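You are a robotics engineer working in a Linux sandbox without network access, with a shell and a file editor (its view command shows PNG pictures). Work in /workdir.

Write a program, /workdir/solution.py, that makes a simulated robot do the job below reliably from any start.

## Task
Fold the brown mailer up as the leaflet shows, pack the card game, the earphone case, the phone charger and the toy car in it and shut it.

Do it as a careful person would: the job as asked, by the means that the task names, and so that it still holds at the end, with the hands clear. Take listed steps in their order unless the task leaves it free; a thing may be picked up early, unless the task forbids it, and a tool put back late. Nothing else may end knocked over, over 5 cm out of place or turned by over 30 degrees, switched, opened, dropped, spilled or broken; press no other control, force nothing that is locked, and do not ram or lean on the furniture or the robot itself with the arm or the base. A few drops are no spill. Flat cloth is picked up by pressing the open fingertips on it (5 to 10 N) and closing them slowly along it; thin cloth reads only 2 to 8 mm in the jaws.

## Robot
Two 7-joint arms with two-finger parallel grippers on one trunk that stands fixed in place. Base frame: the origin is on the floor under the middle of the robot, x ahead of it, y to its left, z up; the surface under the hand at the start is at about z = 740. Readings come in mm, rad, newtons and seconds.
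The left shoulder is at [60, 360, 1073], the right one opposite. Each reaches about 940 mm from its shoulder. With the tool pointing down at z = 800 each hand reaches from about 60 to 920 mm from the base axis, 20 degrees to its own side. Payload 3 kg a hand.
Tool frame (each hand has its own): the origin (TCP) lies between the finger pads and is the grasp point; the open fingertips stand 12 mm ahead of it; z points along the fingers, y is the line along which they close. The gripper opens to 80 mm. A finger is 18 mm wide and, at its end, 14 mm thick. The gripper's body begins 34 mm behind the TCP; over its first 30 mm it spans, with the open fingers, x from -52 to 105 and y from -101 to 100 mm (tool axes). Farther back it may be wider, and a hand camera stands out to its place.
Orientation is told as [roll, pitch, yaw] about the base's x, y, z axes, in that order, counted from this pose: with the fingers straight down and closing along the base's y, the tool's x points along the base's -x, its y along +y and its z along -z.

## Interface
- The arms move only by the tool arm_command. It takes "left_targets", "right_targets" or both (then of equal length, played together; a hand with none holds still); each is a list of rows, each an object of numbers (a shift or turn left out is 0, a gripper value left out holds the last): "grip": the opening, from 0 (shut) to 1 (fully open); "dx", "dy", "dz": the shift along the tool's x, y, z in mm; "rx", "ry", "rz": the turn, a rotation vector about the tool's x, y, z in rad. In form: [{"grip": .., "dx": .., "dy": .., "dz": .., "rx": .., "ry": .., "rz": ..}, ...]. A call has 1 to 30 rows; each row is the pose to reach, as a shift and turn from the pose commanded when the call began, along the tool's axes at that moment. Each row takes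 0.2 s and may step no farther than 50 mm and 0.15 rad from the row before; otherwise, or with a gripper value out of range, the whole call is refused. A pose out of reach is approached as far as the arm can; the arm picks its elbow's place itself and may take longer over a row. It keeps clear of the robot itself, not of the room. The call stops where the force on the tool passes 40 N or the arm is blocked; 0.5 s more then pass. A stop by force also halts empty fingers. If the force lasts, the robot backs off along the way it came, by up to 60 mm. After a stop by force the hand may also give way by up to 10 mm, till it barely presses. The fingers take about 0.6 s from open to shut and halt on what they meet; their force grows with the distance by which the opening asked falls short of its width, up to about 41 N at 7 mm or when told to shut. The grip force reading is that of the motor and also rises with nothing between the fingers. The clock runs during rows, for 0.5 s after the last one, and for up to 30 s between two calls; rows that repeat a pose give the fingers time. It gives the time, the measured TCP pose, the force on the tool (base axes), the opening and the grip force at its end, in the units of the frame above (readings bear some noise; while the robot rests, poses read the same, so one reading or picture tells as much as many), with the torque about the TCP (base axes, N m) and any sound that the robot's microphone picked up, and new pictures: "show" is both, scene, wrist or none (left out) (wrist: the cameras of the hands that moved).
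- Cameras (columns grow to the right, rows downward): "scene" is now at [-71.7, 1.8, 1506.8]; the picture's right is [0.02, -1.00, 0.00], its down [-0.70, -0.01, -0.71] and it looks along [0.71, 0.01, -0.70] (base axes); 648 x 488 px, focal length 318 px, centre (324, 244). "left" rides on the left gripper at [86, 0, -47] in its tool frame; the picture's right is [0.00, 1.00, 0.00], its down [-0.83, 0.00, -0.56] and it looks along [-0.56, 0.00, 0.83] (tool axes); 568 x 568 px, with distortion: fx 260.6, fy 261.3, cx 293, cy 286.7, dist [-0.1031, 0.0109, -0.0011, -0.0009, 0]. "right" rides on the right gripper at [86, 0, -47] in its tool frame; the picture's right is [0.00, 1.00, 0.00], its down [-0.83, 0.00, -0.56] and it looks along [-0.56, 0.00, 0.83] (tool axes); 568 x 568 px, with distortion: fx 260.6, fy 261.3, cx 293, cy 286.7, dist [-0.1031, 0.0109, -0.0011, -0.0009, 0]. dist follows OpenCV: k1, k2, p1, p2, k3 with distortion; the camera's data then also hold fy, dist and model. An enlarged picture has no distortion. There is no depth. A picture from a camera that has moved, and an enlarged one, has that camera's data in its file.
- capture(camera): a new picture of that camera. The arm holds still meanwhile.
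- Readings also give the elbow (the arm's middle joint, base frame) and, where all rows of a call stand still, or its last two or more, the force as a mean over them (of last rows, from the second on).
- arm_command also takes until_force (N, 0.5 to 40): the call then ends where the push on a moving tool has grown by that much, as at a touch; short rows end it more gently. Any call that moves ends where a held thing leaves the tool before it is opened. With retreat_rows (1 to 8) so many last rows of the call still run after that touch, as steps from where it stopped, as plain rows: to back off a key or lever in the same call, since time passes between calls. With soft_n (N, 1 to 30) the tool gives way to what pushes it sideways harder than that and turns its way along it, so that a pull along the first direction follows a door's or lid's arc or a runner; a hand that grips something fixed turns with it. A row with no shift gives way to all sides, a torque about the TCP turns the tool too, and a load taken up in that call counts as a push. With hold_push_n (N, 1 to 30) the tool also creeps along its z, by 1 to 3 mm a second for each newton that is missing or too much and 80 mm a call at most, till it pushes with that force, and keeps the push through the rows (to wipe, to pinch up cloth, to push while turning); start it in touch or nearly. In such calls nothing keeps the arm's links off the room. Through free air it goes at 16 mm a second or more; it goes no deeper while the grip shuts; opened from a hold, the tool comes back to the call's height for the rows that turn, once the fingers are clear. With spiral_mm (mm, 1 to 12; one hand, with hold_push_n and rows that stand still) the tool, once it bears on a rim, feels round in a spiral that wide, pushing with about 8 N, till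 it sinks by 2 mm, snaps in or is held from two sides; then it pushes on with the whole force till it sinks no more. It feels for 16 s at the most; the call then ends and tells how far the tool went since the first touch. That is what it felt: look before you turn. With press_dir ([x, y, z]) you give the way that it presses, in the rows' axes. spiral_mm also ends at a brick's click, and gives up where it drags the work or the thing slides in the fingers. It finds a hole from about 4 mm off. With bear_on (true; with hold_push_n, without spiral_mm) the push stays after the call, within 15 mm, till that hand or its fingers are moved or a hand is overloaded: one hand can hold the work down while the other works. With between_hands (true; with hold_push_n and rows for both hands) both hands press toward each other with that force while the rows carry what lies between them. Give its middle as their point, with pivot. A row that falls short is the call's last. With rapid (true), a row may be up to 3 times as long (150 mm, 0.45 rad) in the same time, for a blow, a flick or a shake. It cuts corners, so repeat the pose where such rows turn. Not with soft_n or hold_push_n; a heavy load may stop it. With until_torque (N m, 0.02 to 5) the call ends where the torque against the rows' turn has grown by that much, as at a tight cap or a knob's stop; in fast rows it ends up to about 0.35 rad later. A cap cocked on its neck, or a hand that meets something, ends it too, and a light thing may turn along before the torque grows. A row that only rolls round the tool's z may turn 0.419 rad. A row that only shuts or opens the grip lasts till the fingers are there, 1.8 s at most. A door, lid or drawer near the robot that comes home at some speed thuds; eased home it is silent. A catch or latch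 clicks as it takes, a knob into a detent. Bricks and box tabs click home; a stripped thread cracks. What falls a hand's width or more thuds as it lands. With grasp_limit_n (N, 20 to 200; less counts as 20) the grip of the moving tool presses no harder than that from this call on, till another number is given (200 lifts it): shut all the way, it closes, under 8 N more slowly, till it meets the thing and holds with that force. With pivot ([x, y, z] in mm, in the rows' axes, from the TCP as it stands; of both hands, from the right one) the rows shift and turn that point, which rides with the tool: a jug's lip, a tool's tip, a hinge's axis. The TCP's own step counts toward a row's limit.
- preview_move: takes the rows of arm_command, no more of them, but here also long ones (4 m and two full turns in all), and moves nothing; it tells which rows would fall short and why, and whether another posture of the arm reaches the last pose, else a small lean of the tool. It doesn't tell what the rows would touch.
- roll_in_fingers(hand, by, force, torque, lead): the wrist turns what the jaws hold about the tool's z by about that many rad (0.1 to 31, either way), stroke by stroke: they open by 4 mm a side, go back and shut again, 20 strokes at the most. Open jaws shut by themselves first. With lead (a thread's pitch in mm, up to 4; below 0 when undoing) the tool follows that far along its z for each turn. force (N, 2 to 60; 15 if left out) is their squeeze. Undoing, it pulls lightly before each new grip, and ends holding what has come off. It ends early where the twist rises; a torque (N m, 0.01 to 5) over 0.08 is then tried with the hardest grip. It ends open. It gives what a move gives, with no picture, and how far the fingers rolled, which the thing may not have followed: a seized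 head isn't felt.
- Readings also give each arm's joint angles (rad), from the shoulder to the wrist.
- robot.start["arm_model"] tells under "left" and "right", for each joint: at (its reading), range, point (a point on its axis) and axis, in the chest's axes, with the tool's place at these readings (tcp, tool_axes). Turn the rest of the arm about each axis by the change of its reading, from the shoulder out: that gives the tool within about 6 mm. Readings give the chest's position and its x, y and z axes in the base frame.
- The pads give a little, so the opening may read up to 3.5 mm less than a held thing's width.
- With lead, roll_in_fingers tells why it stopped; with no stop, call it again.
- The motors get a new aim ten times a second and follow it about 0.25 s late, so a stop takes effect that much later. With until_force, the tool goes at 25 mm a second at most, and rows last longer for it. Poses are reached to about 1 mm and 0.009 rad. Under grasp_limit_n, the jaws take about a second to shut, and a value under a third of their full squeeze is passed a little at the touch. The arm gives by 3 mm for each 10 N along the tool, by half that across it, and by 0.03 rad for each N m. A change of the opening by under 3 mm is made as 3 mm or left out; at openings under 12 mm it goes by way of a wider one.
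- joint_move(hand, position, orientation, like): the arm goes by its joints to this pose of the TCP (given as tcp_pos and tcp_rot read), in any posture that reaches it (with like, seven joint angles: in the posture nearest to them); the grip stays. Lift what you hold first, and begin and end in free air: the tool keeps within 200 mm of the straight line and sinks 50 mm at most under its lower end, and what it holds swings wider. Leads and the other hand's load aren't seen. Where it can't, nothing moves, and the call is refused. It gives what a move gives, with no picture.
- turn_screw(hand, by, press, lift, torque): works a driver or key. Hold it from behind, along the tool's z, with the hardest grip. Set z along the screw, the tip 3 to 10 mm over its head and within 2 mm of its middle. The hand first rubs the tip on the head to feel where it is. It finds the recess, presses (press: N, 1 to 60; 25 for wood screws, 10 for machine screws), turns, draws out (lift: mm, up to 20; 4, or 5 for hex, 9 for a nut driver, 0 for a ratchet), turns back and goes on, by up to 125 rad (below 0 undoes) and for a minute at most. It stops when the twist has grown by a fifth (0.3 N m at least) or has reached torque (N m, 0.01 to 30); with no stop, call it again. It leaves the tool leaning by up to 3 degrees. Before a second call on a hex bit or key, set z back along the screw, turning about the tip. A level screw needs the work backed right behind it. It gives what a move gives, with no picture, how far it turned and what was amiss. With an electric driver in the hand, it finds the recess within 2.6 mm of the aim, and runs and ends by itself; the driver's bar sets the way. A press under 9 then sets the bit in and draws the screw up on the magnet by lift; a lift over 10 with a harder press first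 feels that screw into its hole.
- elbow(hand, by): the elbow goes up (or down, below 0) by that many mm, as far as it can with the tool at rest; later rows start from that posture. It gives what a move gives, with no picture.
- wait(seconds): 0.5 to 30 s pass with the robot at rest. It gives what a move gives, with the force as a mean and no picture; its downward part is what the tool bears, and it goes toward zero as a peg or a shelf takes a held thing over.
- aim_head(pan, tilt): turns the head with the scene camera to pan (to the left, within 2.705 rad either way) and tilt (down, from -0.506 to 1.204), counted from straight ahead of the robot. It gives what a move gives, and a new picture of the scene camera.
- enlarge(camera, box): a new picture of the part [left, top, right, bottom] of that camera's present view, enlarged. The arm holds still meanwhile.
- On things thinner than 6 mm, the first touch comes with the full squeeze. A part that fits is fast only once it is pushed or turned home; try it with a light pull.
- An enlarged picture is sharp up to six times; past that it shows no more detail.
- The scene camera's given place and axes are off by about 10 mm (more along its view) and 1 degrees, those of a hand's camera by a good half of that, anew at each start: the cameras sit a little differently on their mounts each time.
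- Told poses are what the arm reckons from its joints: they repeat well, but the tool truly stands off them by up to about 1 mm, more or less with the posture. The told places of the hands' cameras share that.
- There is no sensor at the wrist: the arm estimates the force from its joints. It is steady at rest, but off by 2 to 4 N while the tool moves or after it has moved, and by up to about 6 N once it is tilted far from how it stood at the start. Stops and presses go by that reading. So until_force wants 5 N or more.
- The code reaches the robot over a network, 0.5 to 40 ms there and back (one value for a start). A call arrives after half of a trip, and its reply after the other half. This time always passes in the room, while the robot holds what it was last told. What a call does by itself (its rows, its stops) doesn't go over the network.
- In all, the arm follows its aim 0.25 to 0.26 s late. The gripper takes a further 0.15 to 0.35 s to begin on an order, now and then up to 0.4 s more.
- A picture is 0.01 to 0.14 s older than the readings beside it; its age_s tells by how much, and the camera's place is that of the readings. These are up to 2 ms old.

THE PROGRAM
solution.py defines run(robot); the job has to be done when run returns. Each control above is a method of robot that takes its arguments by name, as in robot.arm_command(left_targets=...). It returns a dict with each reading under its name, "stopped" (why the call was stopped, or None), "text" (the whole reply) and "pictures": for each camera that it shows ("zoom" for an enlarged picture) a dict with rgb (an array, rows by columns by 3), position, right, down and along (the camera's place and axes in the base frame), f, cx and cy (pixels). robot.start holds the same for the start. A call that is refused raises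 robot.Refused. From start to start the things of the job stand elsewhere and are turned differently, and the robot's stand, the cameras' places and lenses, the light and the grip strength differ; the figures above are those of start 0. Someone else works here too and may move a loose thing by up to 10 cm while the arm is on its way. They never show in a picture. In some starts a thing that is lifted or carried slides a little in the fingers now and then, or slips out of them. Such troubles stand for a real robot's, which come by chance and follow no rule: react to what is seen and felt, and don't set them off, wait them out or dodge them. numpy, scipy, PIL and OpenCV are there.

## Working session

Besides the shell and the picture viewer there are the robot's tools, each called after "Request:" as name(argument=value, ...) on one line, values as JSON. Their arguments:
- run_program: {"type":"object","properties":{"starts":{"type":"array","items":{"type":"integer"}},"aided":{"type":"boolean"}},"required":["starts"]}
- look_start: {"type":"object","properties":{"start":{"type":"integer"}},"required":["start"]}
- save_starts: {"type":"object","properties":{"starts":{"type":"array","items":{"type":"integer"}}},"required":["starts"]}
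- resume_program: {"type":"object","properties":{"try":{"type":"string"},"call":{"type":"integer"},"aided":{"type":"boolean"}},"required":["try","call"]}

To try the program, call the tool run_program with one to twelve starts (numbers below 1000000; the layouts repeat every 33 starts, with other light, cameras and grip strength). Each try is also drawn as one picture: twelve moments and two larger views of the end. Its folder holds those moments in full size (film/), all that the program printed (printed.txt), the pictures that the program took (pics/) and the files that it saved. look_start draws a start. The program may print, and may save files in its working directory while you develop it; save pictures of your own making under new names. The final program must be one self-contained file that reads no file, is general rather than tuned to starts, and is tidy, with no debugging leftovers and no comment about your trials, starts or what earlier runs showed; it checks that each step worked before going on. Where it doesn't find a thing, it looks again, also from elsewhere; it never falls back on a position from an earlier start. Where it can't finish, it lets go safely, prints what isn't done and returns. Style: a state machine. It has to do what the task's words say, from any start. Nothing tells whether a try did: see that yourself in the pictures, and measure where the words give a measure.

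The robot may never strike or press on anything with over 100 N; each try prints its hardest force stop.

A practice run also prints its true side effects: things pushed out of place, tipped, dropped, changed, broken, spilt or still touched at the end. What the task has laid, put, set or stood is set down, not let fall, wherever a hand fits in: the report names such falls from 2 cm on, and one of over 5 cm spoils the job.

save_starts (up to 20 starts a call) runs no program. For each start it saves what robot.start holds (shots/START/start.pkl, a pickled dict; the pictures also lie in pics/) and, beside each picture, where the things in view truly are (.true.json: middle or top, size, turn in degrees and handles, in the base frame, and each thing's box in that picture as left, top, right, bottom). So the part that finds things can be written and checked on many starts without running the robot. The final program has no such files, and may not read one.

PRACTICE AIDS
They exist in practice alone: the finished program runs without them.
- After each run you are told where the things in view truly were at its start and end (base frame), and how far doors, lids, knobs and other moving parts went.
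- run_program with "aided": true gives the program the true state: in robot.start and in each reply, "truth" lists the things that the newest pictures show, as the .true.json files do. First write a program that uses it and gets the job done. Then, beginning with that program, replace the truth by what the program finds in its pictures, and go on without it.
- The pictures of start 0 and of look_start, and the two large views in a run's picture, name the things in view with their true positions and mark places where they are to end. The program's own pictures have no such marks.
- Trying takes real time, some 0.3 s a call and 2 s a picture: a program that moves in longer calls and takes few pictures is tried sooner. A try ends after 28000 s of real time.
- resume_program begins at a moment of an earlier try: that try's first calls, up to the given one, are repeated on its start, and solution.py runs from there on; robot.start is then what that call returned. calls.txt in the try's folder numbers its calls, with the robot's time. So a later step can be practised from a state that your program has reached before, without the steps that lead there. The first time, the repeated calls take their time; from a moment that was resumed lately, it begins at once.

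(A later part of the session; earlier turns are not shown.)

```bash
cd /workdir && ls && cat src/a_geometry.py
```

```text
__pycache__
c1.py
c2.py
cho.py
cho_v1.py
cho_v4.py
cho_v5.py
clr.py
exp
fithand.py
geo.py
ik.py
lib.py
lib0.py
mk.sh
mont.py
n1.py
o1.txt
o2.txt
p2.py
pics
plan.py
rect.py
runs
sb.py
shots
solution.py
src
st1.pkl
st2.pkl
st3.pkl
st4.pkl
start0
sur.py
t0.py
t1.py
t2.py
t3.py
t4.py
t5.py
t6.py
t7.py
top.py
v1.py
vt.py
"""Folds a flat mailer, packs four things in it and shuts it.

Lengths are in mm and angles in degrees. Most poses are given in the mailer's frame: the origin
lies on the table under the middle of its base, x points to its right, y to its lid and z up.
"""
import re
from collections import namedtuple

import cv2
import numpy as np
from scipy.spatial.transform import Rotation

TABLE_Z = 740.0
LEFT, RIGHT = -1, 1
HAND = {LEFT: "left", RIGHT: "right"}


class StepFailed(Exception):
    """A step did not go as it should."""


# ---------------------------------------------------------------- geometry

def vec(*values):
    return np.array(values, float)


def cos_sin(angle):
    return vec(np.cos(np.radians(angle)), np.sin(np.radians(angle)))


def turn(x=0.0, y=0.0, z=0.0):
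    """The matrix of a rotation vector."""
    return cv2.Rodrigues(np.radians(vec(x, y, z)))[0]


def wrap(angle):
    return (angle + 180) % 360 - 180


def onto_table(points, places):
    """Base x and y of points in a thing's frame, for one place (x, y, yaw) or for many."""
    points, places = np.asarray(points, float), np.asarray(places, float)[..., None, :]
    c, s = cos_sin(places[..., 2])
    x, y = points[:, 0], points[:, 1]
    return np.stack([places[..., 0] + c * x - s * y, places[..., 1] + s * x + c * y], -1)


def into_frame(points, place):
    """The reverse of onto_table, for one place."""
    return (np.asarray(points, float)[..., :2] - place[:2]) @ turn(z=place[2])[:2, :2]


def rectangle(x0, x1, y0, y1):
    return np.array([(x0, y0), (x1, y0), (x1, y1), (x0, y1)], float)


def along_outline(corners, spacing):
    """Points along a polygon's sides, and the side's direction at each."""
    points, directions = [], []
    for a, b in zip(corners, np.roll(corners, -1, 0)):
        length = np.linalg.norm(b - a)
        count = max(1, int(length / spacing))
        points.append(a + np.outer((np.arange(count) + 0.5) / count, b - a))
        directions.append(np.tile((b - a) / length, (count, 1)))
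    return np.vstack(points), np.vstack(directions)


# ---------------------------------------------------------------- shapes

class Panel:
    """A convex slab that may hang on another by a hinge, as it lies when all is flat."""

    def __init__(self, outline, parent=None, hinge=(0, 0), axis=(0, 0), bottom=0.0, top=3.0):
        self.outline, self.parent = np.array(outline, float), parent
        self.hinge, self.axis = vec(*hinge, (bottom + top) / 2), vec(*axis, 0)
        points, directions = along_outline(self.outline, 7)
        self.corners = np.vstack([np.insert(self.outline, 2, z, 1) for z in (bottom, top)])
        self.points = np.vstack([np.insert(points, 2, z, 1) for z in (bottom, top)])
        self.directions = np.tile(np.insert(directions, 2, 0, 1), (2, 1))


def mailer_panels():
    ear = np.array([(90, 61.5), (143, 61.5), (143, 97), (118, 111), (90, 113)])
    wing = np.array([(82, 117), (96, 121), (110, 131), (122, 146), (131, 165), (131, 201), (82, 218)])
    inner = np.array([(158.3, -54.3), (214.5, -51), (214.5, 51), (158.3, 54.3)])
    tuck = [(-77, 224.4), (77, 224.4), (77, 257), (71, 271), (57, 277), (-57, 277), (-71, 271), (-77, 257)]
    panels = {
        "base": Panel(rectangle(-93.3, 93.3, -56.5, 56.5)),
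        "front": Panel(rectangle(-90, 90, -114.5, -56.5), "base", (0, -56.5), (-1, 0)),
        "back": Panel(rectangle(-90, 90, 56.5, 114.4), "base", (0, 56.5), (1, 0)),
        "lid": Panel(rectangle(-82, 82, 114.4, 224.4), "back", (0, 114.4), (1, 0)),
        "tuck": Panel(tuck, "lid", (0, 224.4), (1, 0)),
    }
    for side, name in HAND.items():
        for part, outline, parent, hinge in (
                ("front ear", ear * (1, -1), "front", 90), ("back ear", ear, "back", 90),
                ("wall", rectangle(93.3, 151.3, -57.5, 57.5), "base", 93.3),
                ("top", rectangle(151.3, 158.3, -54.5, 54.5), f"{name} wall", 151.3),
                ("inner wall", inner, f"{name} top", 158.3), ("wing", wing, "lid", 82)):
            panels[f"{name} {part}"] = Panel(outline * (side, 1), parent, (side * hinge, 0), (0, -side))
    return panels


def block(length, width, height, floor=0.0):
    outline = rectangle(-length / 2, length / 2, -width / 2, width / 2)
    return {"base": Panel(outline, bottom=floor, top=floor + height)}


MAILER = mailer_panels()
TRAY_SIZE = vec(180, 225, 16)
TRAY = block(*TRAY_SIZE)


def panel_frames(shape, state):
    """Each panel's rotation and shift into the base frame. A state holds x, y, yaw and hinge angles."""
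    frames = {}
    for name, panel in shape.items():
        if panel.parent is None:
            frames[name] = turn(z=state["yaw"]), vec(state["x"], state["y"], TABLE_Z)
        else:
            axes, shift = frames[panel.parent]
            fold = turn(*panel.axis * state.get(name, 0.0))
            frames[name] = axes @ fold, shift + axes @ (panel.hinge - fold @ panel.hinge)
    return frames


def placed(shape, state, what):
    """The corners or outline points of all panels in the base frame, panel by panel."""
    return [getattr(shape[name], what) @ axes.T + shift for name, (axes, shift) in panel_frames(shape, state).items()]


def place_of(state):
    return vec(state["x"], state["y"], state["yaw"])


def put_at(state, place):
    return dict(state, x=place[0], y=place[1], yaw=place[2])
```

```bash
cd /workdir && cat src/b_vision.py src/c_arms.py
```

```text
# ---------------------------------------------------------------- vision

class View:
    """A picture and its camera. The mount is how the camera sits off its told place: shift, then turn."""

    def __init__(self, camera, picture, mounts):
        self.camera, self.mounts = camera, mounts
        self.position = np.array(picture["position"], float)
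        self.axes = np.array([picture[name] for name in ("right", "down", "along")], float)
        self.focal = vec(picture["f"], picture.get("fy", picture["f"]))
        self.centre = vec(picture["cx"], picture["cy"])
        self.distortion = vec(0, 0, 0, 0, 0) if picture.get("dist") is None else vec(*picture["dist"])
        self.rgb = cv2.GaussianBlur(np.asarray(picture["rgb"], np.float32), (0, 0), 0.7)

    def balance(self, table_points):
        """Scales the colours so that the table, which most of these points lie on, is grey and 100 bright."""
        colours = self.colours(self.project(table_points))
        colours = colours[colours.min(1) > 20]
        if len(colours) > 30:
            colours = colours[warmth(colours) <= np.percentile(warmth(colours), 70)]
            self.rgb *= 100 / (np.median(colours / colours.mean(1, keepdims=True), 0) * np.median(colours.mean(1)))
        return self

    def eye(self):
        return self.position + self.mounts[self.camera][:3] @ self.axes

    def project(self, points, mount=None):
        """Where points lie in the picture, in pixels from its centre and without distortion."""
        mount = self.mounts[self.camera] if mount is None else mount
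        local = ((points - self.position) @ self.axes.T - mount[:3]) @ turn(*mount[3:])
        return local[..., :2] / np.maximum(local[..., 2:], 10) * self.focal

    def colours(self, spots):
        """The colours at a table of such spots; black outside the picture."""
        k1, k2, p1, p2, k3 = self.distortion
        x, y = np.moveaxis(np.clip(spots / self.focal, -2, 2), -1, 0)
        r2 = x * x + y * y
        gain = 1 + r2 * (k1 + r2 * (k2 + r2 * k3))
        bent = np.stack([x * gain + 2 * p1 * x * y + p2 * (r2 + 2 * x * x),
                         y * gain + 2 * p2 * x * y + p1 * (r2 + 2 * y * y)], -1)
        pixels = (bent * self.focal + self.centre - 0.5).astype(np.float32)
        colours = cv2.remap(self.rgb, pixels.reshape(len(pixels), -1, 2), None, cv2.INTER_LINEAR)
        return colours.reshape(*spots.shape[:-1], 3)

    def from_above(self, area, cell, height=0.0):
        """The picture as a map of a level plane. The area is x0, x1, y0, y1; rows run along y."""
        x, y = np.meshgrid(np.arange(*area[:2], cell), np.arange(*area[2:], cell))
        return self.colours(self.project(np.stack([x, y, np.full(x.shape, TABLE_Z + height)], -1)))


def warmth(colours):
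    return (colours[..., 0] - colours[..., 2]) / (colours[..., 0] + colours[..., 2] + 8)


def is_brown(colours):
    red, green, blue = np.moveaxis(colours, -1, 0)
    return (warmth(colours) > 0.13) & (green > 0.55 * red) & (green < red)


def search(shape, state, view, looks_like, area, yaws, cell, height=0.0):
    """The place in an area where the shape best covers what has its colour, and a score up to 1."""
    eye, middle = view.eye(), vec(np.mean(area[:2]), np.mean(area[2:]))

    def shadows(yaw):
        corners = placed(shape, put_at(state, (*middle, yaw)), "corners")
        return [(eye + (c - eye) * (eye[2] - TABLE_Z - height) / (eye[2] - c[:, 2:]))[:, :2] - middle for c in corners]

    outlines = {yaw: shadows(yaw) for yaw in yaws}
    half = int(max(np.abs(np.vstack(o)).max() for o in outlines.values()) / cell) + 7
    wide = np.add(area, half * cell * vec(-1, 1, -1, 1))
    match = looks_like(view.from_above(wide, cell, height)).astype(np.float32)
    best = -1.0, None
    for yaw, outline in outlines.items():
        inside = np.zeros((2 * half + 1,) * 2, np.uint8)
        for corners in outline:
            cv2.fillConvexPoly(inside, cv2.convexHull(np.int32((corners / cell + half) * 16)), 1, shift=4)
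        around = cv2.dilate(inside, np.ones((11, 11), np.uint8)) - inside
        scores = cv2.matchTemplate(match, np.float32(inside / inside.sum() - around / around.sum()), cv2.TM_CCORR)
        _, score, _, (column, row) = cv2.minMaxLoc(scores)
        if score > best[0]:
            best = score, vec(area[0] + column * cell, area[2] + row * cell, wrap(yaw))
    return best[1], best[0]


def silhouette(shape, state, view):
    """The shape's outline points that stand against the background: their numbers, spots and outward normals."""
    frames = panel_frames(shape, state)
    points = np.vstack(placed(shape, state, "points"))
    directions = np.vstack([panel.directions @ frames[name][0].T for name, panel in shape.items()])
    spots = view.project(points)
    normals = (view.project(points + directions) - spots)[:, ::-1] * (1, -1)
    normals /= np.linalg.norm(normals, axis=1, keepdims=True) + 1e-9
    probes = spots + np.multiply.outer(vec(0.15, 2, 4, -0.15, -2, -4), normals)
    covered = np.zeros(probes.shape[:2], bool)
    for corners in placed(shape, state, "corners"):
        hull = cv2.convexHull(np.float32(view.project(corners)))[:, 0]
        inward = (np.roll(hull, -1, 0) - hull)[:, ::-1] * (-1, 1)
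        covered |= (probes @ inward.T >= (hull * inward).sum(1)).all(-1)
    ahead, behind = ~covered[:3].any(0), ~covered[3:].any(0)
    normals[behind] *= -1
    numbers = np.flatnonzero((ahead != behind) & (view.colours(spots).sum(1) > 0))
    return numbers, spots[numbers], normals[numbers]


def find_edges(view, spots, normals, reach):
    """How far out along each normal brown gives way to grey, and whether it does so within reach."""
    steps = np.arange(-reach - 3, reach + 3.1, 0.5)
    colours = view.colours(spots[:, None] + steps[:, None] * normals[:, None])
    warm, rows = warmth(colours), np.arange(len(spots))
    inside, outside = warm[:, :-8], warm[:, 8:]
    drop = (inside - outside) * ((inside > 0.11) & (outside < 0.6 * inside) & (colours[:, 8:].min(-1) > 22))
    best = np.argmax(drop * (1 - 0.5 * (steps[4:-4] / reach) ** 2).clip(0), 1)
    window = best[:, None] + np.arange(9)
    profile = (colours[..., 0] - colours[..., 2])[rows[:, None], window]
    slope = np.clip(-np.diff(profile), 0, None) ** 2 + 1e-9
    offsets = (slope * (steps[window[:, 1:]] - 0.25)).sum(1) / slope.sum(1)
    return offsets, drop[rows, best] > 0.07


Fit = namedtuple("Fit", "state share spread")


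def fit(shape, state, views, doubt, reaches=(14, 8, 5, 3), calibrate=()):
    """Moves a brown shape until its outline lies on the edges in the views.

    Doubt tells by how much each free entry of the state may be off. The mounts of the cameras named
    under calibrate are fitted too. The result has the share of the outline that was found in place,
    and how uncertain each free entry remains.
    """
    mounts, names = views[0].mounts, list(doubt)
    first = np.r_[[state.get(name, 0.0) for name in names], np.zeros(6 * len(calibrate))]
    values = np.concatenate([first[:len(names)], *(mounts[camera] for camera in calibrate)])
    scale = np.r_[list(doubt.values()), np.tile(vec(8, 8, 12, 1, 1, 1), len(calibrate))]

    def unpack(values):
        tried = dict(mounts, **dict(zip(calibrate, values[len(names):].reshape(-1, 6))))
        return dict(state, **dict(zip(names, values))), tried

    def misses(values):
        now, tried = unpack(values)
        points = np.vstack(placed(shape, now, "points"))
        return np.concatenate([((view.project(points[numbers], tried[view.camera]) - edges) * normals).sum(1)
                               for view, numbers, edges, normals in matches])

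    for reach in reaches:
        matches, expected = [], 0
        for view in views:
            numbers, spots, normals = silhouette(shape, unpack(values)[0], view)
            if len(numbers):
                offsets, found = find_edges(view, spots, normals, reach)
                matches.append((view, numbers[found], (spots + offsets[:, None] * normals)[found], normals[found]))
                expected += len(numbers)
        if not matches:
            return Fit(state, 0.0, doubt)
        miss = misses(values)
        slopes = np.array([(misses(values + 0.05 * step) - miss) / 0.05 for step in np.eye(len(values))]).T
        change = np.zeros(len(values))
        for width in reach * vec(0.8, 0.5, 0.35, 0.25, 0.25):
            weighted = slopes.T / (1 + ((miss + slopes @ change) / width) ** 2) ** 2 / (6 + reach)
            certainty = weighted @ slopes + np.diag(scale ** -2.0)
            change = -np.linalg.solve(certainty, weighted @ miss + (values - first) / scale ** 2)
        values = values + change
        mounts.update(unpack(values)[1])
    share = np.sum(np.abs(misses(values)) < 1.5) / expected
    return Fit(unpack(values)[0], share, dict(zip(names, np.sqrt(np.diag(np.linalg.inv(certainty))))))


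def find_table_edge(view, beyond):
    """The table's near edge as x at y = 0 and its slope, looked for nearer than the x given."""
    area, cell = (250, beyond, -250, 550), 2
    colours = view.from_above(area, cell)
    table = (np.abs(warmth(colours)) < 0.1) & (colours.mean(-1) > 40)
    lightness = np.log(colours + 8)
    step = np.abs(lightness[:, 4:] - lightness[:, :-4]).sum(-1).clip(0, 1.2)
    grey_beyond = cv2.blur(table.astype(np.float32), (21, 1), anchor=(0, 0))
    strength = step * grey_beyond[:, 4:]
    ys, best = np.arange(area[2], area[3], cell), (0.0, None)
    for slope in np.arange(-0.12, 0.12, 0.003):
        shear = np.array([[1, slope, slope * ys[0] / cell], [0, 1, 0]])
        line = cv2.warpAffine(strength, shear, strength.shape[::-1], flags=cv2.INTER_LINEAR | cv2.WARP_INVERSE_MAP).mean(0)
        best = max(best, (line.max(), (area[0] + (line.argmax() + 2) * cell, slope)), key=lambda pair: pair[0])
    return best[1] if best[0] > 0.15 else None


# ---------------------------------------------------------------- poses

Pose = namedtuple("Pose", "position axes gap")
POINTING_DOWN = np.diag([-1.0, 1.0, -1.0])
TIP, CAMERA_EDGE, FAR_EDGE = (0, 0, 12), (9, 0, 12), (-9, 0, 12)


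def tool(yaw=0.0, lean_x=0.0, lean_y=0.0):
    """Tool axes. At yaw 0 the camera is toward -x and the jaws close along y; the hand leans toward +x and +y."""
    return turn(-lean_y, lean_x) @ turn(z=yaw) @ POINTING_DOWN


def pose(at, axes, gap=None, point=TIP):
    """The pose that brings a point of the tool to a place."""
    return Pose(vec(*at) - axes @ vec(*point), axes, gap)


def sided(side, at, yaw, out=0.0, back=0.0, gap=None, point=TIP):
    """A pose as given for the right side, mirrored for the left."""
    axes = tool(90 + side * (yaw - 90), side * out, back)
    return pose(vec(*at) * (side, 1, 1), axes, gap, vec(*point) * (1, side, 1))


def shifted(p, x=0.0, y=0.0, z=0.0):
    return p._replace(position=p.position + (x, y, z))


def drawn_back(p, distance):
    return shifted(p, *-distance * p.axes[:, 2])


def swung(p, centre, x=0.0, y=0.0, z=0.0):
    rotation = turn(x, y, z)
    return Pose(rotation @ (p.position - centre) + centre, rotation @ p.axes, p.gap)


def opened(p, gap):
    return p._replace(gap=gap)


def from_frame(p, place):
    """A pose in a thing's frame as one in the base frame."""
    return shifted(swung(p, np.zeros(3), z=place[2]), place[0], place[1], TABLE_Z)


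def to_frame(p, place):
    return swung(shifted(p, -place[0], -place[1], -TABLE_Z), np.zeros(3), z=-place[2])


def rotation_between(a, b):
    return Rotation.from_matrix(a.axes.T @ b.axes).as_rotvec()


# ---------------------------------------------------------------- the arms

class Arms:
    """Moves the hands along poses that are given in the frame at self.place."""

    ROW_TURN, CALL_ROWS, CALL_TURN = 0.13, 30, 2.9

    def __init__(self, robot):
        self.robot, self.reading = robot, robot.start
        self.place = vec(0, 0, 0)
        self.aim = {side: self.measured(side) for side in HAND}
        self.clicks = 0

    def measured(self, side):
        axes = Rotation.from_euler("xyz", self.reading[f"{HAND[side]}_tcp_rot"]).as_matrix() @ POINTING_DOWN
        return Pose(vec(*self.reading[f"{HAND[side]}_tcp_pos"]), axes, None)

    def here(self, side, gap=None):
        return opened(to_frame(self.aim[side], self.place), gap)

    def gap(self, side):
        return self.reading[f"{HAND[side]}_finger_gap"]

    def wait(self, seconds):
        self.reading = self.robot.wait(seconds=seconds)

    def move(self, ways, step=40.0, **options):
        """Plays a list of poses for each hand named, in rows of at most `step` mm (one number, or one for each pose).

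        Returns whether the hands met something, where that is asked for by until_force.
        """
        length = max(map(len, ways.values()))
        ways = {side: [from_frame(p, self.place) for p in way + way[-1:] * (length - len(way))]
                for side, way in ways.items()}
        steps = np.resize(step, length)
        while True:
            rows, reached = self.rows(ways, steps)
            stopped, done = self.send(rows, options)
            ways = {side: way[reached[done]:] for side, way in ways.items()}
            steps = steps[reached[done]:]
            if stopped and "left the tool" not in stopped:
                if "until_force" in options:
                    return True
                raise StepFailed(f"a hand was stopped: {stopped}")
            if not len(steps):
                return False

    def rows(self, ways, steps):
        """The rows of the next call, and how many poses of the ways are reached after each number of rows."""
        rows, reached, last = [], [0], dict(self.aim)
        for number, step in enumerate(steps):
            legs = {side: (way[number].position - last[side].position, rotation_between(last[side], way[number]))
                    for side, way in ways.items()}
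            count = int(np.ceil(max(max(np.linalg.norm(shift) / step, np.linalg.norm(spin) / self.ROW_TURN, 1)
                                    for shift, spin in legs.values()) - 1e-6))
            for part in np.arange(1, count + 1) / count:
                row = {side: Pose(last[side].position + part * shift, last[side].axes @ turn(*np.degrees(part * spin)),
                                  ways[side][number].gap) for side, (shift, spin) in legs.items()}
                if len(rows) == self.CALL_ROWS or any(
                        np.linalg.norm(rotation_between(self.aim[side], row[side])) > self.CALL_TURN for side in row):
                    return rows, reached
                rows.append(row)
                reached.append(number + (part == 1))
            last = rows[-1]
        return rows, reached

    def send(self, rows, options):
        """One call. Returns why it stopped, if it did, and how many of its rows are done."""
        targets = {}
        for side in rows[0]:
            begin, listed = self.aim[side], []
            for row in rows:
                numbers = np.r_[begin.axes.T @ (row[side].position - begin.position), rotation_between(begin, row[side])]
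                listed.append(dict(zip(("dx", "dy", "dz", "rx", "ry", "rz"), map(float, numbers))))
                if row[side].gap is not None:
                    listed[-1]["grip"] = float(np.clip(row[side].gap / 80, 0, 1))
            targets[f"{HAND[side]}_targets"] = listed
        self.reading = self.robot.arm_command(**targets, **options)
        lines = self.reading["text"].splitlines()
        self.clicks += sum(line.count("click") for line in lines if line.startswith("heard"))
        stopped = self.reading["stopped"] and next((line for line in lines if line.startswith("stopped")), "stopped")
        for side, wanted in rows[-1].items():
            found = self.measured(side)
            astray = (np.linalg.norm(found.position - wanted.position) > 22
                      or np.linalg.norm(rotation_between(found, wanted)) > 0.1)
            self.aim[side] = found if stopped or astray else wanted
            if astray and not stopped:
                stopped = f"the {HAND[side]} hand fell short"
        at_row = re.search(r"stopped in row (\d+)", stopped or "")
        return stopped, int(at_row.group(1)) - 1 if at_row else len(rows)
```

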